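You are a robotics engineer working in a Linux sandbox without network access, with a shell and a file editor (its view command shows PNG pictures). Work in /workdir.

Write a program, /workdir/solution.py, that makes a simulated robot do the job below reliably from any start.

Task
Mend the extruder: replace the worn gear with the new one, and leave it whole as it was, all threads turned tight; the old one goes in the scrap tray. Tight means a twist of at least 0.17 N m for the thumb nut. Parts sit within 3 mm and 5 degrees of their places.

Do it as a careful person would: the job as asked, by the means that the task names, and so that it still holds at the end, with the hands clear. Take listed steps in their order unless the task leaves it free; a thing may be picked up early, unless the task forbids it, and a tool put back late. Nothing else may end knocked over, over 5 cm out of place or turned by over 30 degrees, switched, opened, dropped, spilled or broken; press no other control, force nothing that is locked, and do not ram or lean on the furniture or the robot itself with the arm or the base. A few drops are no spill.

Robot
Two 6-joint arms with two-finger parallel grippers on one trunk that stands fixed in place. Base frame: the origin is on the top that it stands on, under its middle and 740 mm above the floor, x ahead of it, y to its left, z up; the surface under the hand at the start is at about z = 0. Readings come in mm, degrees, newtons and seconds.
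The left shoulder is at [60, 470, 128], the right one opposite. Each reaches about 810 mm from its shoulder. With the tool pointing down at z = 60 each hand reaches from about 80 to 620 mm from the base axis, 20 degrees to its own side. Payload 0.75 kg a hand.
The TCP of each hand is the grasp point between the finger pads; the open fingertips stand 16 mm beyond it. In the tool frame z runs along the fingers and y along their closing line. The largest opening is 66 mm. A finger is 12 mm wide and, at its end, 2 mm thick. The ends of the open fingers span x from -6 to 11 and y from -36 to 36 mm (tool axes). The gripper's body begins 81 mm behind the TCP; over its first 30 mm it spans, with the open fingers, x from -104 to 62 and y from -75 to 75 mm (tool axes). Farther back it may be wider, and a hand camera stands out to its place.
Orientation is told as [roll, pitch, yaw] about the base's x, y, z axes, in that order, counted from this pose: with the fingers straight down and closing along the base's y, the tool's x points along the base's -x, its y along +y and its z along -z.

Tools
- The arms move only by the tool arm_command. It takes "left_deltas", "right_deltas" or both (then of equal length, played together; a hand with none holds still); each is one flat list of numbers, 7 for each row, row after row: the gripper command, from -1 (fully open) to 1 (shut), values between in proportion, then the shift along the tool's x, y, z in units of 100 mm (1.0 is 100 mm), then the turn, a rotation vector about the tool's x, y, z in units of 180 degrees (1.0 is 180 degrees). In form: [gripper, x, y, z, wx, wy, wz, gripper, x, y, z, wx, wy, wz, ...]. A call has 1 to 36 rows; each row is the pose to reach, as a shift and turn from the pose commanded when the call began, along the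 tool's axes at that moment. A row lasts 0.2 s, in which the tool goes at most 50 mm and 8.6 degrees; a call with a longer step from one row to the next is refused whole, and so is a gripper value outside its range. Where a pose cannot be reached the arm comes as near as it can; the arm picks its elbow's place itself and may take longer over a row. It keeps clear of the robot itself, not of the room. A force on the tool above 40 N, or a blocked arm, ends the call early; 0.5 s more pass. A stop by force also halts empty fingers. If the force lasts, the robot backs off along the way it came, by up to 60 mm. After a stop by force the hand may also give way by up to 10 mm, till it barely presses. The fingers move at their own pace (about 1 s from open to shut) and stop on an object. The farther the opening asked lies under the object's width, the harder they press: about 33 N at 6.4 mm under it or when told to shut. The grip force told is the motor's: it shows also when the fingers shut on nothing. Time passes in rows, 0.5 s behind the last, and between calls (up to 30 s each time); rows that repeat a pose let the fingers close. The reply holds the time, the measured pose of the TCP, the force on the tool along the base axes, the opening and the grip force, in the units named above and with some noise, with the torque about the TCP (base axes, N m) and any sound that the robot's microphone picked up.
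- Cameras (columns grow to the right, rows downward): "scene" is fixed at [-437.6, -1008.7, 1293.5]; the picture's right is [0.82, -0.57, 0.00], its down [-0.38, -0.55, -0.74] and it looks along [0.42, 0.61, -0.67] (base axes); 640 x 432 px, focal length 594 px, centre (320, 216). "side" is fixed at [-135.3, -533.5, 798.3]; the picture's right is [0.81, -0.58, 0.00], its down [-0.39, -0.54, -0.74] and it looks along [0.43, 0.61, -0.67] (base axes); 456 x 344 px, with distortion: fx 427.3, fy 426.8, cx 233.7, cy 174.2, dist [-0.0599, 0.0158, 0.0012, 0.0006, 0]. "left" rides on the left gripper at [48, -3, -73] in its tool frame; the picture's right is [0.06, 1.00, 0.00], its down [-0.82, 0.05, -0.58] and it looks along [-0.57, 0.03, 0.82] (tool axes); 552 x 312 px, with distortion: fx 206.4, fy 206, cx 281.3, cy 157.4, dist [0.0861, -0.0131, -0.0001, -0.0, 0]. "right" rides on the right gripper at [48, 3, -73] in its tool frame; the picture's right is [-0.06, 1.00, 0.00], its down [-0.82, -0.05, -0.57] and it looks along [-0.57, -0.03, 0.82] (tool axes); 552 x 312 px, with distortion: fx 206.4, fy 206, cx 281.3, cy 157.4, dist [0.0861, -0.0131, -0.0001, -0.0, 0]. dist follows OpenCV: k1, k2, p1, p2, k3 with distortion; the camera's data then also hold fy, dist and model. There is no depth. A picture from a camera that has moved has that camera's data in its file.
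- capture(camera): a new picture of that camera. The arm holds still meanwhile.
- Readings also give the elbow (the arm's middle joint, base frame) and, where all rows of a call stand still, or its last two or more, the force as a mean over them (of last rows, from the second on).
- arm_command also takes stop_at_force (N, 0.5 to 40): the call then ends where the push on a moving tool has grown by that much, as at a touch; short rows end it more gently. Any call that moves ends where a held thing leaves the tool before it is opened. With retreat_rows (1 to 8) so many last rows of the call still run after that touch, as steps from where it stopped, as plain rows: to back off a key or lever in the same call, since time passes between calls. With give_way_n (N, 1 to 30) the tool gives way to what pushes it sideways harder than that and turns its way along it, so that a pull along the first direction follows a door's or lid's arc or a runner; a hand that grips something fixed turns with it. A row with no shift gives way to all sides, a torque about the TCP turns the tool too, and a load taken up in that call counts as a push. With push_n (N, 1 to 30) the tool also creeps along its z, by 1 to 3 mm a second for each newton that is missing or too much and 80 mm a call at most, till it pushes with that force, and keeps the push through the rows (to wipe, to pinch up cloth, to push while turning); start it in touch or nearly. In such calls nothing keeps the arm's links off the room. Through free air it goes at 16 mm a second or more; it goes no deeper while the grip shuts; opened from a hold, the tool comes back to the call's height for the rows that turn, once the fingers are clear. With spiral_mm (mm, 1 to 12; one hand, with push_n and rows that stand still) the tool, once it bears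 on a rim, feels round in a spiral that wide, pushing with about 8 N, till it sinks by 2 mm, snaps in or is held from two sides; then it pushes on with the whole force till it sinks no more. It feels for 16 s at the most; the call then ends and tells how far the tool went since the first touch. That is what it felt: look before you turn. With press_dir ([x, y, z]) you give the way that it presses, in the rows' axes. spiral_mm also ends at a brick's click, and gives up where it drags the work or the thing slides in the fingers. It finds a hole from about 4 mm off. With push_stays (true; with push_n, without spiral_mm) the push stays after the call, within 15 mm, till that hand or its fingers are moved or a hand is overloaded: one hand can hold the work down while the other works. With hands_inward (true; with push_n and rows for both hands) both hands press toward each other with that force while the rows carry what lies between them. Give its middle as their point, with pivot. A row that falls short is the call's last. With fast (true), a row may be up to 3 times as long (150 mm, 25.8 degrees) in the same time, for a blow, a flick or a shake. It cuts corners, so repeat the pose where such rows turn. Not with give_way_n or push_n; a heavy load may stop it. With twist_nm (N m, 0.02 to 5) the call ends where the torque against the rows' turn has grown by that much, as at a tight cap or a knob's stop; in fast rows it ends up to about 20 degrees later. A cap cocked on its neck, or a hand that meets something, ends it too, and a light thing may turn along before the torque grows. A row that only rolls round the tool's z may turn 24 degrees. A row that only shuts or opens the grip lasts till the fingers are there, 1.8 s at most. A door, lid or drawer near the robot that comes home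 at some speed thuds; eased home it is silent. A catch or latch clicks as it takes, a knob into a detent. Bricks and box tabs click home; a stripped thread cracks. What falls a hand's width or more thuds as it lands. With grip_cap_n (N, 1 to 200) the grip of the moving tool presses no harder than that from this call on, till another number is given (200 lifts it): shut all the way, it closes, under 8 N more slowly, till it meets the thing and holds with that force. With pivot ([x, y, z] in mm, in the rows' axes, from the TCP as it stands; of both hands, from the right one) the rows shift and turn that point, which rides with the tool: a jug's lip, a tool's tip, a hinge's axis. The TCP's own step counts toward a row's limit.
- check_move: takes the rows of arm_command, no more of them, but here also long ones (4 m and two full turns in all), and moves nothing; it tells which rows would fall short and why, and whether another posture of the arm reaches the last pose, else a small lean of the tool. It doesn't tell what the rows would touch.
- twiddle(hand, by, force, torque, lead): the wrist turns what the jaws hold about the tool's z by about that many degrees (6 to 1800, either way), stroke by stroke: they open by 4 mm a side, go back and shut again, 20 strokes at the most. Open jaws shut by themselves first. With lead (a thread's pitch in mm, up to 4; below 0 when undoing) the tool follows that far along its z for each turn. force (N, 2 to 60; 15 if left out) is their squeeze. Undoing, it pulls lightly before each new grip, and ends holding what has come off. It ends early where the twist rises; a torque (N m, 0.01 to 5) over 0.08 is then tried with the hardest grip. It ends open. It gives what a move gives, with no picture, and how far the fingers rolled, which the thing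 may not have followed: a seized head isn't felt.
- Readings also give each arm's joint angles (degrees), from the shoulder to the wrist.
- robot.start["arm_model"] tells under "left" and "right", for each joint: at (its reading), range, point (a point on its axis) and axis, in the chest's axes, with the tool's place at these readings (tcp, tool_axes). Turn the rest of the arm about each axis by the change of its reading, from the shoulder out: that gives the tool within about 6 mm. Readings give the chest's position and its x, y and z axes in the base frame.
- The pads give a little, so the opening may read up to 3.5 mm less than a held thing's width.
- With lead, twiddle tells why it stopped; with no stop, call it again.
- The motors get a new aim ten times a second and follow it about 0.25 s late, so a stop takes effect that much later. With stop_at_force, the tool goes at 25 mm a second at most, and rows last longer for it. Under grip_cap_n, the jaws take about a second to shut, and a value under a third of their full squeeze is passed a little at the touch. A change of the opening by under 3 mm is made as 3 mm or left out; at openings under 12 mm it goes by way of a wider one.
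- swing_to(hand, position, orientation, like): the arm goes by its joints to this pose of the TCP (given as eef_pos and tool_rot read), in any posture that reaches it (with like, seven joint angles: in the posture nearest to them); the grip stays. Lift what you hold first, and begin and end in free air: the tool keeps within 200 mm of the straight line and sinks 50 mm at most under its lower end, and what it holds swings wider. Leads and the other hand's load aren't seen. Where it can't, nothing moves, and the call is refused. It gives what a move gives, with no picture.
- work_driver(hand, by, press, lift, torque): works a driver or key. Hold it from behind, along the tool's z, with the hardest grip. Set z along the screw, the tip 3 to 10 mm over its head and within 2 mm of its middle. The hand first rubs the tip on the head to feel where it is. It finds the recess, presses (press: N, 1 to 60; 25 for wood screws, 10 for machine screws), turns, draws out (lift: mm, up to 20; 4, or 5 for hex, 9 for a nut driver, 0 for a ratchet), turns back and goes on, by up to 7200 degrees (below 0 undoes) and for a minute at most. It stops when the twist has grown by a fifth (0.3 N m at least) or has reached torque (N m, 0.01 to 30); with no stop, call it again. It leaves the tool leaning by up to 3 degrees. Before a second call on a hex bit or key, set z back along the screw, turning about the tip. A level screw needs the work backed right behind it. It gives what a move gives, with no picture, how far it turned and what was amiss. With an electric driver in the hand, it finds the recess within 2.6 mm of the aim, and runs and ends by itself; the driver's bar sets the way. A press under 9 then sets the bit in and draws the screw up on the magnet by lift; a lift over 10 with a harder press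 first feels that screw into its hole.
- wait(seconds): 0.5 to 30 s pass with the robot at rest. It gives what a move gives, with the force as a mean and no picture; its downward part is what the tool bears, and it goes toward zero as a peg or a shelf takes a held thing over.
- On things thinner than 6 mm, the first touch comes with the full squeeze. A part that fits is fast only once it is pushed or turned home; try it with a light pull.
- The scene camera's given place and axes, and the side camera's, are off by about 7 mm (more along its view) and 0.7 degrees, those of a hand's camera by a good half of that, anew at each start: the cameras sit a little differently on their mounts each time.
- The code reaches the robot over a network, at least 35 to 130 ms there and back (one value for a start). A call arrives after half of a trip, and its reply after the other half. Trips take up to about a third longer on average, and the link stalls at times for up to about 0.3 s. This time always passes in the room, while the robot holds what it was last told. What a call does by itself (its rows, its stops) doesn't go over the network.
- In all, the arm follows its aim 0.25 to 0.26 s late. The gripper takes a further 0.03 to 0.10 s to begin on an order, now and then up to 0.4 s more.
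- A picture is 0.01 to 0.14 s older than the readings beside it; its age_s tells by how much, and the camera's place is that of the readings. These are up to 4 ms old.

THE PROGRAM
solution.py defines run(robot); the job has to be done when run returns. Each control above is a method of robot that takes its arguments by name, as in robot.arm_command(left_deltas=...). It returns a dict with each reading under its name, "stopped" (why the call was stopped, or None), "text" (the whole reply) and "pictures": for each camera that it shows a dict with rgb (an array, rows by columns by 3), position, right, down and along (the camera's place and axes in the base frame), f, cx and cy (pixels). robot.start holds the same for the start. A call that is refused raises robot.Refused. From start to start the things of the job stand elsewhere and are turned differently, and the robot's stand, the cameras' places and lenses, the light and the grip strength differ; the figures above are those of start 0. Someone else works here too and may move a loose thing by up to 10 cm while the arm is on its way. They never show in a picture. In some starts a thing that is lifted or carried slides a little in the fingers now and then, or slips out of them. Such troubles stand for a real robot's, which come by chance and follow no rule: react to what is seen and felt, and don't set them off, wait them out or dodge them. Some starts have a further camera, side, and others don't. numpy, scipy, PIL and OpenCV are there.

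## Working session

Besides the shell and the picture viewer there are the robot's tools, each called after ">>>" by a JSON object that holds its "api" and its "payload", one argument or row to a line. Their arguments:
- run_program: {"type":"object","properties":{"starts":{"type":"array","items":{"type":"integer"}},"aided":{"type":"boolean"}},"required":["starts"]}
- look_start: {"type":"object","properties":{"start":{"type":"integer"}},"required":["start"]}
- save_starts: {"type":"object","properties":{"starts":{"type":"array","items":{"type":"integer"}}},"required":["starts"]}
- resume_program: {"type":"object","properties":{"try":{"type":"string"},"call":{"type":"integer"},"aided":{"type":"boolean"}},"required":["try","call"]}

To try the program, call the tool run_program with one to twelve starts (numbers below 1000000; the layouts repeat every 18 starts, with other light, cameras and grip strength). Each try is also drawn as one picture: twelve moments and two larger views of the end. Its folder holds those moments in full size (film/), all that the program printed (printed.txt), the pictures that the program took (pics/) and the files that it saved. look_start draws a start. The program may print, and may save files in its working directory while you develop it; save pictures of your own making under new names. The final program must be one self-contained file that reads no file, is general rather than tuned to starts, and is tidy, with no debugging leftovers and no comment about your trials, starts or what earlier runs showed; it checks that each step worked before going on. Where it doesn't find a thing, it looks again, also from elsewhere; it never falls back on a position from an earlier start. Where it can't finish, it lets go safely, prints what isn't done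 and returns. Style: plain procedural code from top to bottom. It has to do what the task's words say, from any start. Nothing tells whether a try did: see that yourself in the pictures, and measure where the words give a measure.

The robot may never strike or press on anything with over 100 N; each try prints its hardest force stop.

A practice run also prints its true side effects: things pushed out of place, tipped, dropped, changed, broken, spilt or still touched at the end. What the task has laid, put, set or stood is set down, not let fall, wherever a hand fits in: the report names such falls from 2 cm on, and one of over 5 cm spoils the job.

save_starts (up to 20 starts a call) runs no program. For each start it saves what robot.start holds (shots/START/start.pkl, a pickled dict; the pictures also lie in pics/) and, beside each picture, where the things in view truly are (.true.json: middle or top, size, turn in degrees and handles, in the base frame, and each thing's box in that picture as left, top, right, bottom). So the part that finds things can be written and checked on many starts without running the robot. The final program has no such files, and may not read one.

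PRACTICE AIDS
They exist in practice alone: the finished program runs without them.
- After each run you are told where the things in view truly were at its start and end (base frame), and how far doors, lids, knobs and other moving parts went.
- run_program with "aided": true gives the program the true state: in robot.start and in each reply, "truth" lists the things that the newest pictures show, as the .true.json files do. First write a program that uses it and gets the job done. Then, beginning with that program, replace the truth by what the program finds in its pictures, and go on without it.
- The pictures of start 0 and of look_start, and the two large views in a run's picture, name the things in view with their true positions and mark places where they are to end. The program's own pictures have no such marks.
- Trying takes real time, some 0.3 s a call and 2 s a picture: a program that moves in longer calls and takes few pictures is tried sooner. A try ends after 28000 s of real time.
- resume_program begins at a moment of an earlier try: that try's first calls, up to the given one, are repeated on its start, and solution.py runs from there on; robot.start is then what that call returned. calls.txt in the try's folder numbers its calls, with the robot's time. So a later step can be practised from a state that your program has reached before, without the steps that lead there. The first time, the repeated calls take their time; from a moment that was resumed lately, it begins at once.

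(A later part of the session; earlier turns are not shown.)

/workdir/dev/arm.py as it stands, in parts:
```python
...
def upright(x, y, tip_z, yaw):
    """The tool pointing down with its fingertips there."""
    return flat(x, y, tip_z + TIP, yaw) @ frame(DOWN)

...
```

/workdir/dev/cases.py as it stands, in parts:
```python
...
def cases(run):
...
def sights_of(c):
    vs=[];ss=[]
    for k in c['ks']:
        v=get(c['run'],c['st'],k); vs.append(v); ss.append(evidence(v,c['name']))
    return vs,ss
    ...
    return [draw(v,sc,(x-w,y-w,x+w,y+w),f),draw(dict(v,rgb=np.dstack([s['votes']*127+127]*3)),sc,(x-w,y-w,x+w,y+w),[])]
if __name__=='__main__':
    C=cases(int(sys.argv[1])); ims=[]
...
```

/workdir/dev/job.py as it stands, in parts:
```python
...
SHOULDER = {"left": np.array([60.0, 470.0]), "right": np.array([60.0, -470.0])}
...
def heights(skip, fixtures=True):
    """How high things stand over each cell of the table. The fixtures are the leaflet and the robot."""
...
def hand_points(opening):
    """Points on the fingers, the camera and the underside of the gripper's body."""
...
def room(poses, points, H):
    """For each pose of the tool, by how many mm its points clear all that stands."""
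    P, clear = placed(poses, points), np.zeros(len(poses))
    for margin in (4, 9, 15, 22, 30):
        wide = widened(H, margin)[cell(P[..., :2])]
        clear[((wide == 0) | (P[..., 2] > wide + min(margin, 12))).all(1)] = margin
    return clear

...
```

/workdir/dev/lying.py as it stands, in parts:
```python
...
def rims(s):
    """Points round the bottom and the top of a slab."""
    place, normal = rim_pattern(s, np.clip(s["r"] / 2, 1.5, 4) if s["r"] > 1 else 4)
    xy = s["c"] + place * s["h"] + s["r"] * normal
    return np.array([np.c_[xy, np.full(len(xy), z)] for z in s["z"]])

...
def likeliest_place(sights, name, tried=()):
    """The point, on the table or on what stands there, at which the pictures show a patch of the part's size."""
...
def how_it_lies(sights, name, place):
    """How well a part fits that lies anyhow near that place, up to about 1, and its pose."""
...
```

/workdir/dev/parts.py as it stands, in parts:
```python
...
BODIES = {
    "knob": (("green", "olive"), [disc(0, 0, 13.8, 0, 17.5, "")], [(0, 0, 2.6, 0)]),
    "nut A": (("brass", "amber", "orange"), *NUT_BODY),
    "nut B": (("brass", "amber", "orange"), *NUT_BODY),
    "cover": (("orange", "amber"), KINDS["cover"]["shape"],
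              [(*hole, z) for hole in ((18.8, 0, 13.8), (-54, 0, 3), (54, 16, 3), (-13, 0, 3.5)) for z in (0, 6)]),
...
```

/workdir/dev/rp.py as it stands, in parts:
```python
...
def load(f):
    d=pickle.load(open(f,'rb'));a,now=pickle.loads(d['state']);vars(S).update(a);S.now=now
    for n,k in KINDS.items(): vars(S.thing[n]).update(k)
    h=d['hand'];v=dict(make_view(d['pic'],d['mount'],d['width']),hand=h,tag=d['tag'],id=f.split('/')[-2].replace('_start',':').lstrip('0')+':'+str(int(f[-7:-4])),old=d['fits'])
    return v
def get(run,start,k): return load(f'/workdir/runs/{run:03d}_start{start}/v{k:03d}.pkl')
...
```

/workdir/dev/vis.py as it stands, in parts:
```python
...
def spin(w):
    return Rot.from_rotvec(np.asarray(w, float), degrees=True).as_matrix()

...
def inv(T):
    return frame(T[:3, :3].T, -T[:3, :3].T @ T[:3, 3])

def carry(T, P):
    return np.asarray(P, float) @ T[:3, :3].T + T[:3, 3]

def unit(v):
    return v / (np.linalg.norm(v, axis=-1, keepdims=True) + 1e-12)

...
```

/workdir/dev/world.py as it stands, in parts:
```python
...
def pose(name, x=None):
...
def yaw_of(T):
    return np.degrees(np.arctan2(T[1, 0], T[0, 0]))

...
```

```bash
cd /workdir/dev; cat vis.py
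```

```text
import numpy as np, cv2
from scipy.ndimage import gaussian_filter1d
from scipy.spatial.transform import Rotation as Rot

# ---------------------------------------------------------------- frames

def frame(R=None, p=(0, 0, 0)):
    T = np.eye(4)
    T[:3, :3] = np.eye(3) if R is None else R
    T[:3, 3] = p
    return T

def spin(w):
    return Rot.from_rotvec(np.asarray(w, float), degrees=True).as_matrix()

def turn_of(R):
    return Rot.from_matrix(R[:3, :3]).as_rotvec(degrees=True)

def flat(x, y, z, yaw=0.0):
    return frame(spin([0, 0, yaw]), [x, y, z])

def raised(T, mm):
    return frame(p=[0, 0, mm]) @ T

def inv(T):
    return frame(T[:3, :3].T, -T[:3, :3].T @ T[:3, 3])

def carry(T, P):
    return np.asarray(P, float) @ T[:3, :3].T + T[:3, 3]

def unit(v):
    return v / (np.linalg.norm(v, axis=-1, keepdims=True) + 1e-12)

def pixels(pic, xy):
    k1, k2, p1, p2, k3 = pic.get("dist", (0, 0, 0, 0, 0))
    x, y = xy[..., 0], xy[..., 1]
    r2 = np.minimum(x * x + y * y, 3.0)
    k = 1 + r2 * (k1 + r2 * (k2 + r2 * k3))
    u = x * k + 2 * p1 * x * y + p2 * (r2 + 2 * x * x)
    v = y * k + p1 * (r2 + 2 * y * y) + 2 * p2 * x * y
    return np.stack([pic["f"] * u + pic["cx"], pic.get("fy", pic["f"]) * v + pic["cy"]], -1)

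def plane(Q):
    return Q[..., :2] / np.maximum(Q[..., 2:], 5.0)

def sample(img, uv):
    uv = uv.astype(np.float32)
    return cv2.remap(img, uv[..., 0], uv[..., 1], cv2.INTER_LINEAR, borderMode=cv2.BORDER_REPLICATE)

# ---------------------------------------------------------------- shapes

TONES = {"table": (170, 140, 100), "base": (62, 63, 66), "deck": (108, 108, 112), "hole": (70, 42, 14), "black": (25, 25, 27),
         "orange": (185, 85, 28), "green": (45, 125, 50), "brass": (165, 128, 36), "blue": (35, 70, 150),
         "steel": (150, 148, 148), "white": (195, 188, 182), "brown": (95, 75, 55), "tray": (105, 105, 110),
         "red": (165, 35, 35), "olive": (32, 46, 21), "amber": (82, 51, 15)}

def slab(x0, x1, y0, y1, z0, z1, r, tone, holes=(), edges=True, pitch=0.0, rough=1.0):
    """An upright prism with round corners. pitch: that of the teeth on its rim; rough: how ragged that is."""
    return dict(c=np.array([x0 + x1, y0 + y1]) / 2, h=np.array([x1 - x0, y1 - y0]) / 2 - r, r=r, z=(z0, z1),
                tone=tone, holes=holes, edges=edges, pitch=pitch, rough=rough)

def disc(x, y, r, z0, z1, tone, **more):
    return slab(x - r, x + r, y - r, y + r, z0, z1, r, tone, **more)

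def inside(s, xy):
    q = np.maximum(np.abs(xy - s["c"]) - s["h"], 0)
    ok = (q * q).sum(-1) <= s["r"] ** 2
    for x, y, r in s["holes"]:
        ok &= (xy[..., 0] - x) ** 2 + (xy[..., 1] - y) ** 2 > r * r
    return ok

def rim_pattern(s, gap):
    """Places round a slab: the corner or side that each lies on, and its outward normal."""
    place, normal = [], []
    for k in range(4):
        corner = np.array([(1, 1), (-1, 1), (-1, -1), (1, -1)][k], float)
        before = np.array([(1, -1), (1, 1), (-1, 1), (-1, -1)][k], float)
        n = int(np.linalg.norm((corner - before) * s["h"]) / gap)
        for t in (np.arange(n) + 0.5) / max(n, 1):
            place.append(before + t * (corner - before))
            normal.append(k * np.pi / 2)
        n = int(round(s["r"] * np.pi / 2 / gap * 1.5))
        for t in (np.arange(n) + 0.5) / max(n, 1):
            place.append(corner)
            normal.append((k + t) * np.pi / 2)
    return np.array(place).reshape(-1, 2), np.c_[np.cos(normal), np.sin(normal)]

def outline(s, eye, gap):
    """Points on the edges of a slab as seen from the eye, and the way that each edge runs."""
    place, normal = rim_pattern(s, gap)
    rings = [(s["c"] + place * s["h"] + s["r"] * normal, normal)]
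    for x, y, r in s["holes"]:
        a = np.linspace(0, 2 * np.pi, int(9 * r / gap) + 4, endpoint=False)
        n = np.c_[np.cos(a), np.sin(a)]
        rings.append(([x, y] + r * n, n))
    P, D = [], []
    for xy, n in rings:
        for z in set(s["z"]):
            P.append(np.c_[xy, np.full(len(xy), z)])
            D.append(np.c_[-n[:, 1], n[:, 0], np.zeros(len(n))])
    count = int((s["z"][1] - s["z"][0]) / gap * 1.5)
    zs = np.linspace(*s["z"], count + 2)[1:-1]
    for corner in {tuple(np.array(k) * (s["h"] > 0.01)) for k in ((1, 1), (-1, 1), (-1, -1), (1, -1))}:
        c = s["c"] + corner * s["h"]
        d = eye[:2] - c
        for side in (-1, 1):
            a = np.arctan2(d[1], d[0]) + side * np.arccos(min(1, s["r"] / (np.hypot(*d) + 1e-9)))
            P.append(np.c_[np.tile(c + s["r"] * np.array([np.cos(a), np.sin(a)]), (count, 1)), zs])
            D.append(np.tile([0, 0, 1.0], (count, 1)))
    return np.vstack(P), np.vstack(D)

def cast(bodies, xy):
    """Which face each sight line meets first: twice the slab's number, plus one for its side; -2 for none."""
    rays = np.c_[xy, np.ones(len(xy))]
    best, label, k = np.full(len(xy), 1e9), np.full(len(xy), -2), 0
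    for shape, T in bodies:
        eye, d = inv(T)[:3, 3], rays @ T[:3, :3]
        dz = np.where(np.abs(d[:, 2]) < 1e-6, 1e-6, d[:, 2])
        for s in shape:
            mid = np.r_[s["c"], np.mean(s["z"])] - eye
            reach = np.linalg.norm(np.r_[s["h"] + s["r"], (s["z"][1] - s["z"][0]) / 2])
            near = np.flatnonzero(np.linalg.norm(np.cross(unit(d), mid), axis=1) < reach)
            zs = np.linspace(s["z"][1], s["z"][0], int((s["z"][1] - s["z"][0]) / 1.5) + 2)
            t = (zs - eye[2]) / dz[near, None]
            t = np.where(inside(s, eye[:2] + t[..., None] * d[near, None, :2]) & (t > 0), t, 1e9)
            first, depth = t.argmin(1), t.min(1)
            hit = depth < best[near]
            best[near[hit]], label[near[hit]] = depth[hit], 2 * k + (first[hit] > 0)
            k += 1
    return label

def model_edges(view, bodies):
    """The clean, visible edges of the first body, with the colour step that each should show."""
    shape, T = bodies[0]
    pic, eye = view["pic"], inv(T)[:3, 3]
    px = 1.0 / pic["f"]
    slabs = [s for b, _ in bodies for s in b]
    P, D, own = [], [], []
    for k, s in enumerate(shape):
        if s["edges"]:
            p, d = outline(s, eye, 4.5 * px * np.linalg.norm(np.r_[s["c"], s["z"][1]] - eye))
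            P.append(p), D.append(d), own.append(np.full(len(p), k))
    P, D, own = np.vstack(P), np.vstack(D), np.concatenate(own)
    Q = carry(T, P)
    xy = plane(Q)
    along = (plane(carry(T, P + 0.05 * D)) - xy) / 0.05
    smear = np.maximum(np.array([s["pitch"] for s in slabs])[own] * np.linalg.norm(along, axis=1) / px, 3)
    n = unit(np.c_[along[:, 1], -along[:, 0]])
    ok = (Q[:, 2] > 20) & (np.abs(xy) < 1.5).all(1)
    ok &= sample(view["free"], pixels(pic, xy)[None])[0] > 0.99
    P, own, xy, n, smear = P[ok], own[ok], xy[ok], n[ok], smear[ok]
    probes = np.array([-2.4, -0.5, 0.5, 2.4])
    L = cast(bodies, (xy[:, None] + probes[:, None] * px * n[:, None]).reshape(-1, 2)).reshape(-1, 4)
    tone = np.log(np.array([TONES[s["tone"]] for s in slabs] + [TONES["table"]], float))
    look = tone[L // 2] - 0.4 * (L % 2)[..., None]
    step = look[:, 2] - look[:, 1]
    ok = (L[:, 1] != L[:, 2]) & ((L[:, 1] // 2 == own) | (L[:, 2] // 2 == own))
    ok &= (np.abs(look[:, 0] - look[:, 1]).max(1) < 0.1) & (np.abs(look[:, 3] - look[:, 2]).max(1) < 0.1)
    mirror = np.array([s["tone"] == "brass" for s in slabs] + [False])[L // 2] & (L % 2 == 1)
    ok &= (np.linalg.norm(step, axis=1) > 0.45) & ~mirror.any(1)
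    return dict(P=P[ok], n=n[ok], step=step[ok], smear=smear[ok], rough=np.array([s["rough"] for s in slabs])[own[ok]])

def edge_scores(view, xy, n, step, smear, offsets):
    pic = view["pic"]
    along = np.c_[-n[:, 1], n[:, 0]] * np.reshape(smear, (-1, 1)) / pic["f"]
    line = xy[:, None] + offsets[:, None] * n[:, None] / pic["f"]
    profile = np.mean([sample(view["rgb"], pixels(pic, line + k * along[:, None])) for k in np.arange(-2, 3) / 5], 0)
    dx = offsets[1] - offsets[0]
    slope = gaussian_filter1d(profile, 0.6 / dx, axis=1, order=1, mode="nearest") / dx
    g = slope / (profile + 12)
    hue = np.linalg.norm(step - step.mean(1, keepdims=True), axis=1, keepdims=True)
    unlit = np.where(hue > np.abs(step.mean(1, keepdims=True)), 1.0, 0.55)
    g = g - unlit[:, None] * g.mean(2, keepdims=True)
    want = unit(step - unlit * step.mean(1, keepdims=True))
    match = (g * want[:, None]).sum(2)
    score = np.maximum(match, 0) ** 2 / (np.linalg.norm(g, axis=2) + 1e-6)
    return score * sample(view["free"], pixels(pic, line)), slope, profile

def find_edges(view, xy, n, step, smear, reach):
    """For each model edge, how far along its normal (px) the picture has it, and how clearly."""
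    offsets = np.arange(-reach - 2.5, reach + 2.51, 0.25)
    score, slope, profile = edge_scores(view, xy, n, step, smear, offsets)
    rows = np.arange(len(xy))
    i = (np.sqrt(score) * np.exp(-0.5 * (offsets / (1.2 * reach)) ** 2))[:, 10:-10].argmax(1) + 10
    strength = score[rows, i]
    seen = unit(profile[rows, i + 6] - profile[rows, i - 6])
    rise = (slope * seen[:, None]).sum(2)
    j = i - 6 + rise[rows[:, None], i[:, None] + np.arange(-6, 7)].argmax(1)
    a, b, c = rise[rows, j - 2], rise[rows, j], rise[rows, j + 2]
    shift = offsets[j] + 0.25 * np.clip((a - c) / np.minimum(a - 2 * b + c, -1e-6), -1, 1)
    weight = np.clip((strength - 0.015) / 0.04, 0, 1) * np.clip(b / 10, 0, 1) * (np.abs(j - i) < 6)
    return shift, weight

def nudge(T, x, centre):
    R = spin(x[3:])
    return T @ frame(R, centre - R @ centre + x[:3])

def change(A, B, centre):
    """The nudge that takes A to B."""
    D = inv(A) @ B
    return np.r_[carry(D, centre) - centre, turn_of(D)]

def fit_body(view, bodies, prior, doubt, centre, reaches=(7, 4, 3, 2, 1.5)):
    """Move the first body till its edges lie on the picture's. doubt: covariance of a nudge from the prior."""
    shape, f, W = bodies[0][0], view["pic"]["f"], np.linalg.inv(doubt)
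    x = change(prior, bodies[0][1], centre)
    for reach in reaches:
        T = nudge(prior, x, centre)
        e = model_edges(view, [(shape, T)] + bodies[1:])
        if len(e["P"]) < 8:
            return dict(T=T, good=0.0, count=0, edges=0, surprise=0.0)
        across = lambda y: f * (plane(carry(nudge(prior, y, centre), e["P"])) * e["n"]).sum(1)
        shift, weight = find_edges(view, plane(carry(T, e["P"])), e["n"], e["step"], e["smear"],
                                   max(reach, e["rough"].max()))
        target = across(x) + shift
        J = np.array([(across(x + 0.01 * d) - across(x)) / 0.01 for d in np.eye(6)]).T
        for scale in np.geomspace(reach, max(0.4, reach / 5), 6):
            r = target - across(x)
            w = weight / (1 + (r / scale / e["rough"]) ** 2) ** 2 / (max(0.6, scale) * e["rough"]) ** 2
            H = J.T @ (J * w[:, None]) + W
            x = x + np.linalg.solve(H, J.T @ (w * r) - W @ x)
    hit = (np.abs(target - across(x)) < 0.8 * e["rough"]) & (weight > 0.2)
    return dict(T=nudge(prior, x, centre), doubt=np.linalg.inv(H), good=hit.mean(), count=int(hit.sum()),
                edges=len(hit), surprise=np.sqrt(x @ W @ x), e=e, hit=hit)

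def seek_body(view, bodies, span, yaws, centre):
    """Coarse search: the shift in the picture and the turn at which a body's edges fit best."""
    (shape, T0), pic = bodies[0], view["pic"]
    best = (-1.0, T0)
    soft = cv2.GaussianBlur(view["log"], (0, 0), 1.3)
    soft = soft - 0.55 * soft.mean(2, keepdims=True)
    grad = np.stack([cv2.Sobel(soft, cv2.CV_32F, 1, 0), cv2.Sobel(soft, cv2.CV_32F, 0, 1)], 2) / 8
    grad = grad * view["free"][..., None, None]
    grad = (grad / (np.sqrt((grad ** 2).sum((2, 3), keepdims=True)) + 0.03)).reshape(*soft.shape[:2], 6)
    grad = np.pad(grad, ((span, span), (span, span), (0, 0)))
    for yaw in yaws:
        T = nudge(T0, np.array([0, 0, 0, 0, 0, yaw], float), centre)
        e = model_edges(view, [(shape, T)] + bodies[1:])
        if len(e["P"]) < 8:
            continue
        uv = np.round(pixels(pic, plane(carry(T, e["P"])))).astype(int)
        want = unit(e["step"] - 0.55 * e["step"].mean(1, keepdims=True))
        want = (e["n"][:, :, None] * want[:, None]).reshape(-1, 6).astype(np.float32)
        score = sum(np.maximum(grad[v:v + 2 * span + 1, u:u + 2 * span + 1] @ w, 0) ** 2
                    for (u, v), w in zip(uv, want)) / (len(uv) + 10)
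        v, u = np.unravel_index(score.argmax(), score.shape)
        if score[v, u] > best[0]:
            mid = carry(T, e["P"]).mean(0)
            xy = plane(mid)
            scale = (pixels(pic, xy + 0.001) - pixels(pic, xy - 0.001)) / 0.002
            best = (score[v, u], frame(p=np.r_[(np.array([u, v]) - span) / scale * mid[2], 0]) @ T)
    return best[1]

FINGER = np.array([[8.75, 0.1, 16.4], [-1.3, -0.1, 16.0], [15.55, 16.7, -19.3], [-18.15, 4.6, -29.1]])

def make_view(pic, mount=None, width=66.0):
    rgb = np.asarray(pic["rgb"], np.float32)
    free = np.zeros(rgb.shape[:2], np.uint8)
    free[3:-3, 3:-3] = 1
    if mount is not None:
        for side in (-1, 1):
            a, b, c, d = FINGER * [1, side, 1] + [0, side * width / 2, 0]
            hub = np.array([21, side * (width / 2 + 8), -38.0])
            path = [b + 1.4 * (d - b), b, a, a + 0.8 * (c - a), hub, hub + [0, side * 45, 0]]
            path = np.vstack([np.linspace(p, q, 12) for p, q in zip(path, path[1:])])
            uv = np.clip(pixels(pic, plane(carry(inv(mount), path))), -900, 1500)
            edge = pic["cx"] + side * 900
            uv = np.vstack([uv, [edge, uv[-1, 1]], [edge, 900], [uv[0, 0], 900]])
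            cv2.fillPoly(free, [np.round(uv).astype(np.int32)], 0)
        free = cv2.erode(free, np.ones((5, 5), np.uint8))
    return dict(pic=pic, rgb=rgb, log=np.log(rgb + 12), free=free.astype(np.float32))

def finger_edges(width):
    P, D, out = [], [], []
    for side in (-1, 1):
        V = FINGER * [1, side, 1] + [0, side * width / 2, 0]
        for a, b, t, sign in ((0, 2, np.linspace(0.04, 0.7, 22), side), (0, 1, np.linspace(0.15, 0.85, 10), -side),
                              (1, 3, np.linspace(0.04, 0.8, 26), -side)):
            P.append(V[a] + t[:, None] * (V[b] - V[a]))
            D.append(np.tile(sign * unit(V[b] - V[a]), (len(t), 1)))
    return np.vstack(P), np.vstack(D)

def fit_mount(pics, guess):
    """The camera's true place on the hand, from the outline of the fingers in (picture, opening) pairs."""
    views = [(make_view(pic), *finger_edges(width)) for pic, width in pics]
    W = np.diag(1 / np.array([4, 4, 4, 0.5, 0.5, 0.5]) ** 2)
    seen = lambda x, P: plane(carry(inv(nudge(guess, x, np.zeros(3))), P))
    step = np.tile([1.8, 1.6, 1.3], (len(views[0][1]), 1))

    def normals(x, P, D):
        along = unit(seen(x, P + 0.05 * D) - seen(x, P))
        return np.c_[along[:, 1], -along[:, 0]]

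    view, P, D = views[0]
    f, n, x = view["pic"]["f"], normals(np.zeros(6), P, D), np.zeros(6)
    offsets = np.arange(-60, 60.1, 0.5)
    score = gaussian_filter1d(np.sqrt(edge_scores(view, seen(x, P), n, step, 3, offsets)[0]), 3, axis=1)
    grid = np.stack(np.meshgrid(*[np.arange(-12, 12.1, 1.0)] * 3), -1).reshape(-1, 3)
    Q = carry(inv(guess), P)
    shift = f * ((plane(Q - grid[:, None]) - plane(Q)) * n).sum(2)
    x[:3] = grid[score[np.arange(len(P)), np.clip(np.round(2 * shift + 120), 0, 240).astype(int)].sum(1).argmax()]
    for reach in (4, 3, 2, 1.5):
        normal = [normals(x, P, D) for _, P, D in views]
        across = lambda y: np.concatenate([f * (seen(y, P) * n).sum(1) for (_, P, _), n in zip(views, normal)])
        shift, weight = np.hstack([find_edges(v, seen(x, P), n, step, 3, reach) for (v, P, _), n in zip(views, normal)])
        target = across(x) + shift
        J = np.array([(across(x + 0.01 * d) - across(x)) / 0.01 for d in np.eye(6)]).T
        for scale in np.geomspace(reach, 0.4, 5):
            r = target - across(x)
            w = weight / (1 + (r / scale) ** 2) ** 2 / 0.3 ** 2
            x = x + np.linalg.solve(J.T @ (J * w[:, None]) + W, J.T @ (w * r) - W @ x)
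    return nudge(guess, x, np.zeros(3)), np.mean((np.abs(target - across(x)) < 0.6) & (weight > 0.2))

def camera_frame(pic):
    return frame(Rot.from_matrix(np.c_[pic["right"], pic["down"], pic["along"]]).as_matrix(), pic["position"])
```

```bash
cd /workdir/runs; ls 026_start10 | grep -v '^v[0-9]' ; cat 026_start10/printed.txt | cut -c1-200; grep -n -E "stopped|force" 026_start10/log.txt | grep -v "stop_at_force': 3" | cut -c1-260 | head -20
```

```text
calls.txt
film
film.png
log.txt
pics
printed.txt
solution.py
state_again_1078.pkl
state_again_1127.pkl
state_again_1175.pkl
state_again_1409.pkl
state_again_1820.pkl
state_again_2200.pkl
state_again_721.pkl
state_again_771.pkl
state_again_824.pkl
state_clear_hands_.pkl
state_drop_cover.pkl
state_drop_knob.pkl
state_drop_lever.pkl
state_drop_newgear.pkl
state_drop_nutA.pkl
state_drop_nutB.pkl
state_drop_worngear.pkl
state_grab_cover.pkl
state_grab_knob.pkl
state_grab_lever.pkl
state_grab_newgear.pkl
state_grab_nutA.pkl
state_grab_nutB.pkl
state_grab_worngear.pkl
state_make_sure_knob.pkl
state_make_sure_lever.pkl
state_make_sure_nutA.pkl
state_make_sure_nutB.pkl
state_survey_.pkl
knob 105 0 [-25, 168, 9] t0 -> loose [-25, 168, 9] t0 42s 
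nut A 89 0 [-86, 115, 7] t180 -> loose [-39, -113, 7] t0 221s 
nut B 34 0 [56, 86, 7] t0 -> loose [56, 86, 7] t0 42s 
cover 118 0 [-30, 63, 10] t15 -> lost [-30, 63, 10] t15 141s the cover lies where or how it can't be taken and righted
lever 94 0 [-11, -69, 13] t10 -> loose [49, -118, 6] t0 117s 
worn gear 41 0 [22, 86, 21] t17 -> lost [22, 86, 21] t17 139s the worn gear lies where or how it can't be taken and righte
new gear 120 0 [-59, -102, 19] t24 -> lost [-59, -102, 19] t24 979s the new gear is nowhere to be seen
939:1409.2 l [-55.6 304.3 105.3] F [ 23.2 -15.3   4.3] Mz -0.04 q6 -65 w 66.1  stopped in row 11 (left hand): the force on the tool passed its limit at 40 N (the readings are from after the stop); the commanded pose is now the measured one ['stops so far: 1, t
940:!! the left hand was stopped on its way
```

```bash
cd /workdir/runs; for s in 0 1 2 3 4 5 6 7 8 9 10 11; do echo "-- $s"; grep -v '^$' 026_start$s/printed.txt | cut -c1-150 | head -9; done
```

```text
-- 0
knob 147 45 [-21, 100, 9] t0 -> loose [-21, 100, 9] t0 35s 
nut A 131 45 [-1035, -2018, -728] t90 -> lost GONE 868s the nut A is nowhere to be seen
nut B 40 0 [44, 101, 7] t0 -> loose [44, 101, 7] t0 45s 
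cover 116 0 [-43, -9, 86] t65 -> lost [-43, -9, 86] t65 110s the cover lies where or how it can't be taken and righted
lever 36 0 [63, 142, 6] t0 -> loose [63, 142, 6] t0 47s 
worn gear 77 45 [42, 123, 20] t26 -> lost [21, 145, 11] t0 202s the fingers didn't shut on the worn gear as they should
new gear 158 45 [-17, 65, 17] t18 -> loose [-17, 65, 17] t18 163s 
-- 1
knob 136 60 [83, -289, 9] t180 -> loose [83, -289, 9] t180 81s 
nut A 148 60 [-146, 6, 7] t0 -> loose [-146, 6, 7] t0 37s 
nut B 75 0 [-13, 95, 7] t180 -> loose [34, -112, 7] t0 252s 
cover 43 0 [-33, -99, 10] t6 -> loose [-90, -151, 3] t0 87s 
lever 42 0 [-18, 87, 11] t8 -> loose [-42, 121, 6] t0 123s 
worn gear 122 0 [-21, 63, 16] t130 -> loose [-170, -67, 11] t0 245s 
new gear 38 0 [-127, -82, 11] t0 -> loose [-127, -82, 11] t0 33s 
-- 2
knob 100 60 [-43, -241, 9] t0 -> loose [-43, -241, 9] t0 39s 
nut A 80 45 [-86, 15, 17] t180 -> lost [-86, 15, 17] t180 91s the nut A lies where or how it can't be taken and righted
nut B 99 60 [-87, -71, 7] t180 -> loose [23, -89, 12] t90 203s 
cover 92 0 [-45, -55, 11] t18 -> lost [-45, -55, 11] t18 124s the cover lies where or how it can't be taken and righted
lever 90 0 [-30, -137, 6] t180 -> lost [-30, -137, 6] t180 123s the lever lies where or how it can't be taken and righted
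worn gear 92 0 [-125, 60, 11] t180 -> loose [-156, 35, 11] t0 232s 
new gear 39 0 [-258, -53, 15] t0 -> loose [-258, -53, 15] t0 74s 
-- 3
knob 74 45 [-13, 126, 9] t0 -> loose [-13, 126, 9] t0 40s 
nut A 77 45 [-35, 109, 12] t90 -> lost [-35, 109, 12] t90 122s the nut A lies where or how it can't be taken and righted
nut B 111 60 [-41, 92, 7] t0 -> loose [-41, 92, 7] t0 163s 
cover 149 45 [-85, 72, 13] t172 -> lost [-85, 72, 13] t172 131s the cover lies where or how it can't be taken and righted
lever 144 45 [-38, 85, 26] t176 -> lost [-38, 85, 26] t176 125s the lever lies where or how it can't be taken and righted
worn gear 38 0 [45, 117, 11] t0 -> loose [45, 117, 11] t0 45s 
new gear 45 0 [-47, 141, 21] t30 -> lost [-47, 141, 21] t30 1367s the new gear is nowhere to be seen
-- 4
knob 85 60 [-21, -42, 19] t180 -> lost [-21, -42, 19] t180 82s the knob lies where or how it can't be taken and righted
nut A 147 45 [-200, 32, 7] t0 -> loose [-200, 32, 7] t0 32s 
nut B 140 45 [11, -116, 7] t0 -> loose [11, -116, 7] t0 32s 
cover 56 0 [-77, -102, 3] t0 -> loose [-77, -102, 3] t0 36s 
lever 101 0 [2, -74, 13] t169 -> lost [2, -74, 13] t169 112s the lever lies where or how it can't be taken and righted
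worn gear 80 0 [25, -82, 11] t176 -> lost [25, -82, 11] t176 107s the worn gear lies where or how it can't be taken and righte
new gear 127 45 [-115, 12, 12] t140 -> lost [-115, 21, 12] t140 177s the left hand was stopped on its way
-- 5
knob 42 0 [-19, -70, 9] t0 -> loose [-19, -70, 9] t0 34s 
nut A 83 45 [-105, -20, 9] t26 -> loose [-161, -75, 7] t0 108s 
nut B 34 0 [26, -106, 7] t0 -> loose [26, -106, 7] t0 35s 
cover 70 45 [-104, -110, 10] t6 -> lost [-58, -153, 3] t0 225s the cover lies where or how it can't be taken and righted
lever 32 0 [-116, -60, 6] t180 -> lost [-116, -60, 6] t180 124s the lever lies where or how it can't be taken and righted
worn gear 66 45 [-167, -124, 11] t0 -> loose [-167, -124, 11] t0 39s 
new gear 69 45 [-214, -140, 11] t0 -> loose [-214, -140, 11] t0 38s 
-- 6
knob 46 0 [-19, -82, 9] t180 -> loose [-37, -128, 9] t0 195s 
nut A 148 45 [-88, -149, 7] t0 -> loose [-88, -149, 7] t0 38s 
nut B 109 45 [107, 104, 12] t90 -> loose [-152, -20, 7] t0 257s 
cover 146 45 [-153, -47, 12] t21 -> lost [-153, -47, 12] t21 135s the cover lies where or how it can't be taken and righted
lever 75 0 [-20, 96, 6] t0 -> loose [-20, 96, 6] t0 39s 
solution.py:801: RuntimeWarning: invalid value encountered in arccos
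  log('   fits', [(int(a), int(np.degrees(np.arccos(T[2, 2])))) for a, b, T in fits])
Traceback (most recent call last):
-- 7
knob 77 60 [-32, -42, 19] t180 -> loose [-87, -107, 9] t0 179s 
nut A 68 45 [-159, -9, 7] t0 -> loose [-159, -9, 7] t0 37s 
nut B 144 60 [100, -35, 13] t139 -> loose [9, -113, 7] t0 194s 
cover 40 0 [-148, -86, 13] t9 -> loose [-183, -94, 3] t0 123s 
lever 35 0 [-111, -133, 6] t0 -> loose [-111, -133, 6] t0 35s 
worn gear 34 0 [-184, 2, 19] t21 -> loose [-225, -2, 11] t0 111s 
new gear 57 0 [-125, 33, 11] t0 -> loose [-125, 33, 11] t0 32s 
-- 8
knob 34 0 [-126, -114, 9] t0 -> loose [-39, -94, 9] t0 114s 
nut A 126 60 [-178, -67, 7] t180 -> loose [-147, -38, 7] t0 300s 
nut B 60 0 [85, -89, 7] t0 -> loose [85, -89, 7] t0 36s 
cover 117 0 [-11, -149, 3] t180 -> lost [-11, -149, 3] t180 141s the cover lies where or how it can't be taken and righted
lever 96 45 [87, -142, 9] t175 -> lost [87, -142, 9] t175 123s the lever lies where or how it can't be taken and righted
worn gear 106 0 [-31, -90, 12] t140 -> lost [-31, -90, 12] t140 107s the worn gear lies where or how it can't be taken and righte
new gear 43 0 [-204, -145, 21] t17 -> loose [66, -227, 11] t0 198s 
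-- 9
knob 106 0 [-34, 119, 9] t0 -> loose [-101, 129, 9] t0 91s 
nut A 140 60 [-206, -10, 7] t180 -> lost [-206, -10, 7] t180 118s the nut A lies where or how it can't be taken and righted
nut B 121 45 [144, 185, 7] t0 -> loose [13, 98, 7] t0 136s 
cover 45 0 [-32, -109, 3] t0 -> loose [-32, -109, 3] t0 39s 
lever 87 0 [7, 67, 18] t3 -> loose [-9, 174, 6] t0 130s 
worn gear 40 0 [73, 84, 11] t0 -> loose [73, 84, 11] t0 42s 
new gear 40 0 [-164, 47, 22] t20 -> loose [-164, 47, 22] t20 1441s 
-- 10
knob 105 0 [-25, 168, 9] t0 -> loose [-25, 168, 9] t0 42s 
nut A 89 0 [-86, 115, 7] t180 -> loose [-39, -113, 7] t0 221s 
nut B 34 0 [56, 86, 7] t0 -> loose [56, 86, 7] t0 42s 
cover 118 0 [-30, 63, 10] t15 -> lost [-30, 63, 10] t15 141s the cover lies where or how it can't be taken and righted
lever 94 0 [-11, -69, 13] t10 -> loose [49, -118, 6] t0 117s 
worn gear 41 0 [22, 86, 21] t17 -> lost [22, 86, 21] t17 139s the worn gear lies where or how it can't be taken and righte
new gear 120 0 [-59, -102, 19] t24 -> lost [-59, -102, 19] t24 979s the new gear is nowhere to be seen
-- 11
knob 119 60 [-23, 100, 14] t90 -> loose [-30, 113, 9] t0 119s 
nut A 141 60 [-247, 318, 12] t90 -> loose [-145, -12, 7] t0 125s 
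nut B 27 0 [-36, 102, 7] t0 -> loose [-36, 102, 7] t0 39s 
cover 113 0 [-70, -63, 10] t17 -> lost [-70, -63, 10] t17 125s the cover lies where or how it can't be taken and righted
lever 94 0 [30, 149, 6] t0 -> loose [30, 149, 6] t0 45s 
worn gear 65 0 [-57, 63, 18] t18 -> loose [-104, 126, 11] t0 111s 
new gear 119 0 [-34, 19, 82] t58 -> lost [-34, 19, 82] t58 1671s the new gear is nowhere to be seen
```

```bash
cd /workdir/runs; for s in 0 1 2 7 8 11; do echo "-- $s"; awk '/^#### drop/{n=$0} /makeshift/{m=$0} /   miss/{print n, m, $0; c=3; next} c>0 && / w /{c--; if(c==1) print "    ", $0}' 026_start$s/log.txt | grep -A1 -E "gear" | cut -c1-230; done; sed -n 930,940p 026_start10/log.txt | cut -c1-160
```

```text
-- 0
#### drop worn gear [41, 122, 20] t26    makeshift left [195  20   2   0] slant 6.564440880255911 cost -2.0306677359232266    miss [-0.2  0.3 -0.5  0.5  0.3 -0.1]
     1662.6 l [ 40.2 126.2  28.2] F [-2.8  3.4 -0.6] Mz 0.02 q6 -105 w 11.9   
#### drop worn gear [41, 122, 20] t26    makeshift left [45 20  4  0] slant 8.374859927394636 cost -7.487542021781609    miss [ 0.1  0.  -1.2  0.6  0.6  0.1]
     1729.3 l [ 37.6 129.6  28.7] F [-5.2  4.9 -0.6] Mz 0.05 q6 -111 w 11.8   
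#### drop worn gear [41, 122, 20] t26    makeshift left [ 45 -20   2   0] slant 5.9035743237050635 cost -2.2289277028884813    miss [-0.  -0.5  0.9  0.1  0.2  0. ]
     1801.4 l [ 39.5 123.7  17. ] F [-1.1  1.4  0.6] Mz 0.04 q6 81 w 0.0   
-- 1
#### drop worn gear [-21, 63, 16] t130    makeshift left [210 120   4   0] slant 24.197616520029076 cost 89.25928495600873    miss [ 0.1 -0.9 -0.9  0.1 -0.  -0.2]
     1103.7 l [-9.9 54.7 38.2] F [-1.8  0.5  1.1] Mz 0.1 q6 54 w 0.0   
#### drop worn gear [-21, 63, 16] t130    makeshift left [300 130   7   0] slant 18.910561872305834 cost 89.67316856169175    miss [ 0.3 -0.4 -0.5  0.2 -0.1 -0.1]
     1164.2 l [-13.5  60.8  30.8] F [-1.5  2.3  2. ] Mz 0.12 q6 50 w 0.0   
#### drop worn gear [-21, 63, 16] t130    makeshift left [285 130   7   0] slant 37.222342118150515 cost 95.16670263544515    miss [-1.5 -0.4 -2.1  0.2  0.4 -0.2]
     1231.5 l [-10.2  71.4  11.7] F [ 1.8 -2.8  0.5] Mz -0.19 q6 -116 w 43.2   
-- 2
#### drop worn gear [-125, 60, 11] t180    makeshift left [300 -20   4   0] slant 21.96945853789337 cost -7.409162438631988    miss [-0.5 -0.1 -0.   0.1 -0.1  0.1]
     1117.5 l [-96.3  -4.2  40.5] F [ 3.7 -3.4 -0.2] Mz 0.01 q6 -44 w 0.0   
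#### drop worn gear [-125, 60, 11] t180    makeshift left [210 140   7   0] slant 40.59268288253778 cost 92.17780486476133    miss [-0.   0.8  0.5 -0.1  0.3 -0. ]
     1171.1 l [-123.2   54.5   13.8] F [-0.4  1.4 -0.4] Mz -0.05 q6 -112 w 46.4   
#### drop worn gear [-125, 60, 11] t180    makeshift left [   0 -120    7    0] slant 30.49581586147802 cost 67.1487447584434    miss [-0.3  0.1  0.1 -0.2  0.  -0.1]
     1250.3 l [-162.2 -163.6    8.2] F [ 1.4 -2.7  0.4] Mz -0.03 q6 -3 w 46.4   
-- 7
#### drop worn gear [-184, 1, 19] t21    makeshift left [165  10   7   0] slant 9.847253749237106 cost -21.04582387522887    miss [ 0.4  0.7 -0.9 -0.1 -0.2  0.5]
     1144.7 l [-180.5  -11.4    5.1] F [-4.3  3.   0. ] Mz 0.13 q6 -81 w 46.4   
-- 8
#### drop new gear [-204, -146, 21] t17    makeshift left [300  20   7   0] slant 0.26044285264262496 cost -33.92186714420721    miss [-0.1 -0.3 -0.9  0.2  0.3 -0. ]
     1511.2 l [-205.5 -131.3    4.3] F [ 3.9 -1.8  2.3] Mz 0.09 q6 -42 w 46.3   
-- 11
#### drop worn gear [-57, 62, 18] t18    makeshift left [ 60 -10   2   0] slant 9.315923466548101 cost -2.2052229600355697    miss [ 0.   0.2 -0.2  0.4 -0.2 -0.2]
     1015.4 l [-57.   63.5   7.1] F [ 1.6 -1.   0.7] Mz 0.02 q6 45 w 46.4   
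1394.8 r [106.5  -4.9 142.9] F [ -2.4 -11.5  -1.3] Mz 0.02 q6 161 w 66.1   
1398.2 r [169.  219.7 156. ] F [-13.6 -17.1  -5.9] Mz 0.02 q6 48 w 66.1   
  v141 extruder NO good 0.00 n 0 sur 0.0 d [-0.  0.  0.  0.  0.  0.]
  v141 extruder NO good 0.00 n 0 sur 0.0 d [-0.  0.  0.  0.  0.  0.]
  v141 new gear NO good 0.00 n 0 sur 0.0 d [ -0.   0. -10.   0.   0.   0.]
   play [0. 0. 0.] [0. 0. 0.]
   patch 0.24287004701836057 [645.  65.   8.]
1402.4 r [486.3 149.5 250.2] F [5.8 4.7 3. ] Mz -0.02 q6 32 w 66.1   
1406.5 l [-72.4 257.8 228.1] F [-9.6  5.5 -3.3] Mz 0.05 q6 -52 w 66.1   ['left hand out of reach, approached as far as the arm can: row 15 (row 15: joint 5 at i
1409.2 l [-55.6 304.3 105.3] F [ 23.2 -15.3   4.3] Mz -0.04 q6 -65 w 66.1  stopped in row 11 (left hand): the force on the tool passed its limit at 40 N (the re
!! the left hand was stopped on its way
```

View /workdir/runs/026_start10/film.png

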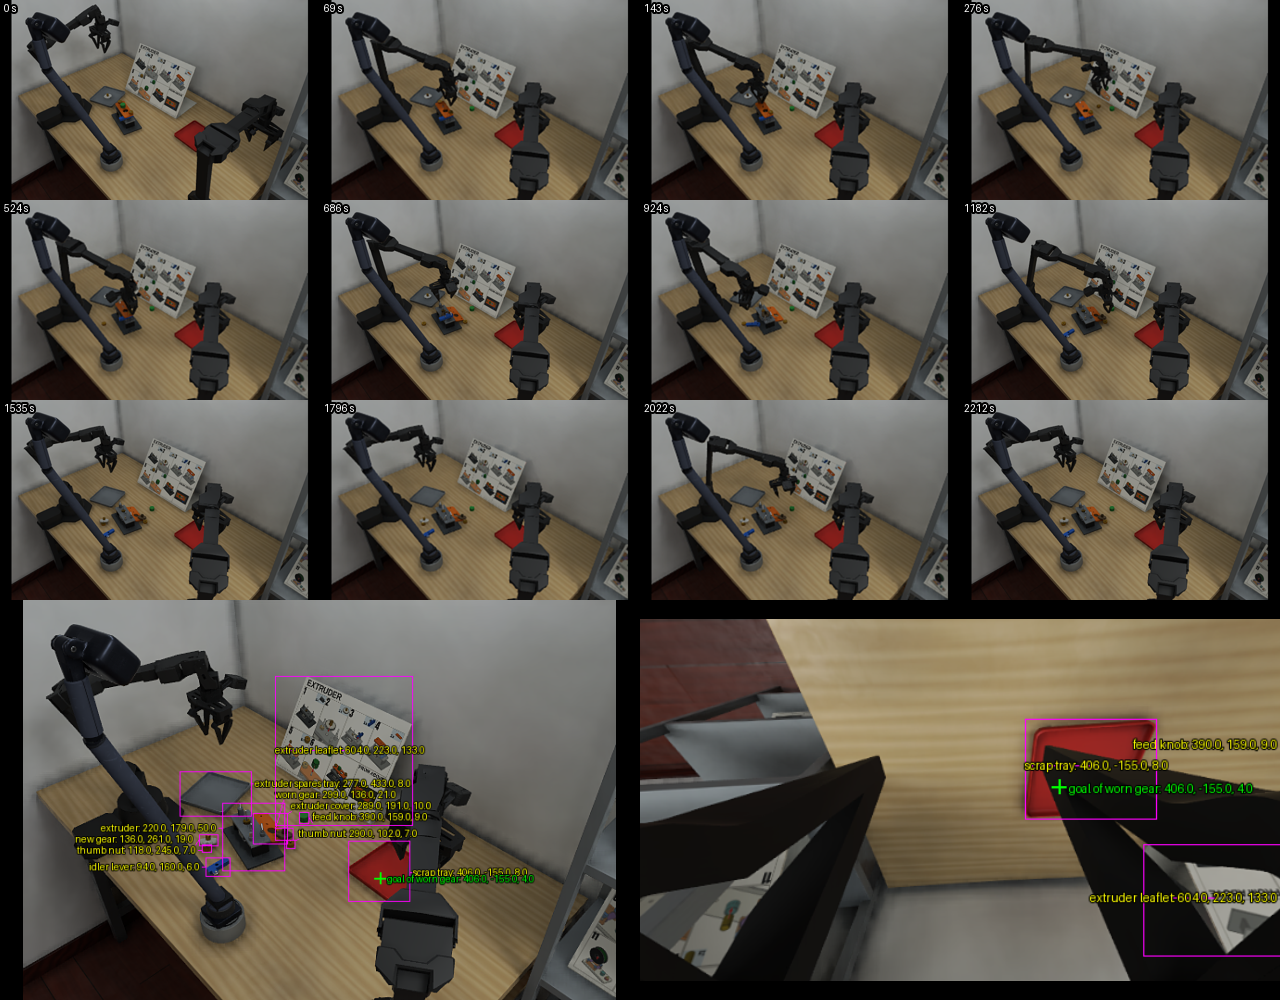

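```bash
cd /workdir/runs; grep -c "out of reach" 022_start*/log.txt 021_start*/log.txt | tr '\n' ' '; echo; grep -h "out of reach" 022_start*/log.txt 021_start*/log.txt | cut -c1-300 | head -8; echo; grep -c "out of reach" 026_start*/log.txt | tr '\n' ' '; grep -h "out of reach" 026_start*/log.txt | sed 's/.*as far as the arm can//' | cut -c1-120 | sed 's/row [0-9]*//g' | sort | uniq -c | sort -rn | head
```

```text
022_start18/log.txt:0 022_start19/log.txt:0 022_start20/log.txt:0 022_start21/log.txt:0 022_start22/log.txt:0 022_start23/log.txt:0 022_start24/log.txt:0 022_start25/log.txt:0 022_start26/log.txt:0 022_start27/log.txt:0 022_start28/log.txt:0 022_start29/log.txt:0 021_start10/log.txt:0 021_start11/log.txt:0 021_start12/log.txt:0 021_start13/log.txt:0 021_start14/log.txt:0 021_start15/log.txt:0 021_start16/log.txt:0 021_start17/log.txt:0 021_start6/log.txt:0 021_start7/log.txt:0 021_start8/log.txt:0 021_start9/log.txt:0 

026_start0/log.txt:100 026_start1/log.txt:1 026_start10/log.txt:21 026_start11/log.txt:44 026_start2/log.txt:11 026_start3/log.txt:18 026_start4/log.txt:10 026_start5/log.txt:0 026_start6/log.txt:0 026_start7/log.txt:0 026_start8/log.txt:17 026_start9/log.txt:1      33 :  (: the arm is stretched; short by 8.0 mm and 0.0 degrees)']
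     26 :  (: the arm is stretched; short by 9.0 mm and 0.0 degrees)']
     26 :  (: the arm is stretched; short by 6.0 mm and 0.0 degrees)']
     24 :  (: the arm is stretched; short by 5.0 mm and 0.0 degrees)']
     22 :  (: the arm is stretched; short by 10.0 mm and 0.0 degrees)']
     16 :  (: the arm is stretched; short by 7.0 mm and 0.0 degrees)']
     12 :  (: the arm is stretched; short by 4.0 mm and 0.0 degrees)']
     11 :  (: joint 5 at its end (1 is at the shoulder); short by 5.0 mm and 0.0 degrees)']
      5 :  (: the arm is stretched; short by 8.0 mm and 0.0 degrees)', 'stops so far: 1, the hardest at 40 N']
      5 :  (: joint 5 at its end (1 is at the shoulder); short by 9.0 mm and 0.0 degrees)']
```

```bash
cd /workdir/dev; cat > reg.py <<'EOF'
from cases import *
import multiprocessing as mp
globals()['log']=lambda *a:None
import cases as _c, rp as _r
_r.log=lambda *a:None
def one(c):
    vs,ss=sights_of(c); name=c['name']; sc,p=likeliest_place(ss,name); good,T=how_it_lies(ss,name,p)
    sl=BODIES[name][1]; P=np.vstack([rims(s).reshape(-1,3) for s in sl]); mid=(P.min(0)+P.max(0))/2
    if name=='lever': mid=np.array([-8.6,9.1,6])
    e=carry(inv(pose('extruder'))@T,mid)-c['rel']; t=np.degrees(np.arccos(np.clip(T[2,2],-1,1)))
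    ok=np.linalg.norm(e)<(7 if name in('lever','cover') else 5) and abs(t-c['tilt'])<12
    return (name,c['st'],c['n'],c['tilt'],ok,good,np.linalg.norm(e),t)
if __name__=='__main__':
    sel=sys.argv[2].split(',')
    C=[c for r in sys.argv[1].split(',') for c in cases(int(r)) if c['rel'] is not None and any(c['name'].startswith(x) for x in sel) and c['n']<2 and c['rel'][2]>0]
    with mp.Pool(2) as p: R=p.map(one,C,1)
    for name in sorted({r[0][:3] for r in R}):
        Q=[r for r in R if r[0][:3]==name]
        print(name,'right',sum(r[4] for r in Q),'of',len(Q),'| shares of right:',np.sort([r[5] for r in Q if r[4]])[:8].round(2))
        print('   wrong:',' '.join(f"{r[1]}:{r[0].replace(' ','.')}:{r[2]}(t{r[3]}>{r[7]:.0f} e{r[6]:.0f} s{r[5]:.2f})" for r in Q if not r[4]))
EOF
export OMP_NUM_THREADS=1 OPENBLAS_NUM_THREADS=1; time python3 reg.py 26 nut,knob,lever,cover,worn,new
```

```text
cov right 14 of 20 | shares of right: [0.57 0.57 0.62 0.66 0.7  0.71 0.82 0.82]
   wrong: 1:cover:0(t6>178 e78 s0.59) 1:cover:1(t6>1 e79 s0.74) 4:cover:0(t0>1 e9 s0.78) 7:cover:0(t9>9 e10 s0.82) 8:cover:0(t180>179 e10 s0.73) 8:cover:1(t180>179 e9 s0.69)
kno right 5 of 14 | shares of right: [0.91 0.92 0.92 0.93 0.94]
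   wrong: 1:knob:0(t180>150 e459 s0.03) 2:knob:0(t0>1 e6 s0.94) 4:knob:0(t180>178 e7 s0.77) 4:knob:1(t180>178 e7 s0.74) 6:knob:0(t180>178 e7 s0.90) 7:knob:0(t180>178 e8 s0.96) 8:knob:0(t0>37 e53 s0.48) 9:knob:0(t0>89 e91 s0.29) 9:knob:1(t0>2 e68 s0.91)
lev right 9 of 17 | shares of right: [0.68 0.68 0.7  0.72 0.74 0.76 0.76 0.78]
   wrong: 4:lever:0(t169>162 e9 s0.80) 4:lever:1(t169>163 e9 s0.80) 5:lever:0(t180>167 e6 s0.75) 5:lever:1(t180>166 e6 s0.75) 6:lever:0(t0>1 e7 s0.74) 7:lever:0(t0>12 e9 s0.77) 8:lever:0(t175>160 e10 s0.59) 8:lever:1(t175>164 e10 s0.62)
new right 10 of 19 | shares of right: [0.14 0.18 0.33 0.33 0.39 0.4  0.42 0.44]
   wrong: 0:new.gear:0(t18>118 e13 s0.15) 0:new.gear:1(t18>45 e3 s0.17) 3:new.gear:1(t30>34 e36 s0.17) 4:new.gear:0(t140>118 e11 s0.53) 4:new.gear:1(t140>46 e17 s0.59) 5:new.gear:0(t0>1 e6 s0.46) 7:new.gear:0(t0>0 e10 s0.60) 8:new.gear:0(t17>20 e12 s0.41) 8:new.gear:1(t17>20 e10 s0.45)
nut right 12 of 28 | shares of right: [0.51 0.54 0.66 0.66 0.75 0.8  0.8  0.83]
   wrong: 2:nut.A:0(t180>178 e6 s0.64) 2:nut.A:1(t180>178 e6 s0.65) 3:nut.B:0(t0>13 e2 s0.43) 3:nut.B:1(t0>15 e3 s0.46) 4:nut.A:0(t0>3 e8 s0.88) 4:nut.B:0(t0>6 e9 s0.74) 5:nut.A:0(t26>11 e5 s0.90) 6:nut.A:0(t0>2 e7 s0.83) 6:nut.B:0(t90>95 e9 s0.63) 7:nut.A:0(t0>5 e8 s0.91) 7:nut.B:0(t139>141 e6 s0.77) 8:nut.A:0(t180>178 e10 s0.87) 8:nut.B:0(t0>5 e8 s0.85) 9:nut.A:0(t180>177 e6 s0.79) 9:nut.A:1(t180>177 e5 s0.81) 9:nut.B:0(t0>6 e7 s0.61)
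wor right 5 of 15 | shares of right: [1.13 1.2  1.23 1.26 1.26]
   wrong: 11:worn.gear:0(t18>37 e27 s0.90) 2:worn.gear:0(t180>15 e76 s0.79) 4:worn.gear:0(t176>175 e9 s1.19) 4:worn.gear:1(t176>177 e9 s1.19) 5:worn.gear:0(t0>1 e6 s1.20) 6:worn.gear:0(t140>148 e8 s1.14) 7:worn.gear:0(t21>20 e12 s1.21) 8:worn.gear:0(t140>23 e13 s1.11) 8:worn.gear:1(t140>20 e13 s1.10) 9:worn.gear:0(t0>1 e5 s1.30)
real	5m28.324s
user	10m46.268s
sys	0m0.926s
```

```bash
cd /workdir/dev; cat > t28.py <<'EOF'
from rp import *
v=get(26,10,141)
H=heights([]); print(pose('extruder')[:2,3],yaw_of(pose('extruder')))
hand='left'; xy=np.array([645,65.]); towards=pose('extruder')[:2,3]-xy; yaw=np.degrees(np.arctan2(towards[1],towards[0]))+90; tip_z=53
out = xy - 25 * spin([0, 0, yaw])[:2, 0] - SHOULDER[hand]
far = np.clip(np.linalg.norm(out), 190, np.sqrt(595 ** 2 - (tip_z + 88) ** 2))
tools = np.array([upright(*(SHOULDER[hand] + unit(out) * (far - k)), tip_z, yaw) for k in range(0, 200, 20)])
print(tools[:,:2,3].round().T, room(tools, hand_points(66), H), carry(pose('extruder'),[-55.6,304.3,105]))
im=cv2.applyColorMap(np.clip(H,0,255).astype(np.uint8),cv2.COLORMAP_JET)[::-1,::-1]
cv2.imwrite('/workdir/pics/m.png',cv2.resize(im,None,fx=1.5,fy=1.5))
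EOF
python3 t28.py; cat ../shots/10/pics/000_scene.true.json 2>/dev/null | python3 -c "import json,sys; [print(t) for t in json.load(sys.stdin) if 'leaflet' in t['name']]" | cut -c1-300
```

```text
[220.71 178.55] -104.00498374855137
[[546. 529. 512. 496. 479. 462. 445. 428. 411. 395.]
 [157. 168. 179. 190. 200. 211. 222. 233. 244. 255.]] [0. 0. 0. 0. 0. 0. 0. 0. 0. 9.] [529.42 158.86 105.  ]Traceback (most recent call last):
  File "<string>", line 1, in <module>
    import json,sys; [print(t) for t in json.load(sys.stdin) if 'leaflet' in t['name']]
                                                                             ~^^^^^^^^
TypeError: string indices must be integers, not 'str'
```

View /workdir/pics/m.png

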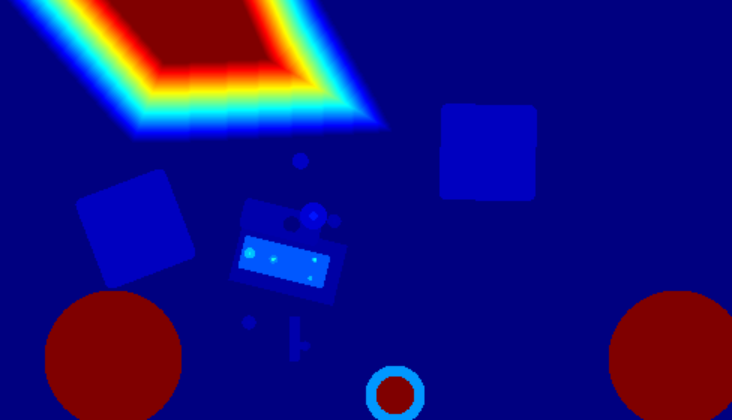

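```bash
cd /workdir/dev; export OMP_NUM_THREADS=1; python3 cases.py 26 0:worn.gear:0 11:worn.gear:0 2:worn.gear:0 8:worn.gear:0 4:new.gear:0 0:new.gear:0 | grep -v fits
```

```text
0:worn.gear:0 [ 41. 122.  20.] 26 -> 1.2 [ 42.15 120.26  14.24] 22.0
11:worn.gear:0 [-57.  62.  18.] 18 -> 0.9 [-60.69  44.73  35.39] 37.0
2:worn.gear:0 [-125.   60.   11.] 180 -> 0.79 [-91.19  -9.19  13.25] 15.0
8:worn.gear:0 [-32. -89.  12.] 140 -> 1.11 [-33.41 -78.78  12.34] 23.0
4:new.gear:0 [-114.   13.   12.] 140 -> 0.53 [-116.11   16.91   20.28] 118.0
0:new.gear:0 [-17.  65.  17.] 18 -> 0.15 [-16.52  62.67  10.38] 118.0
```

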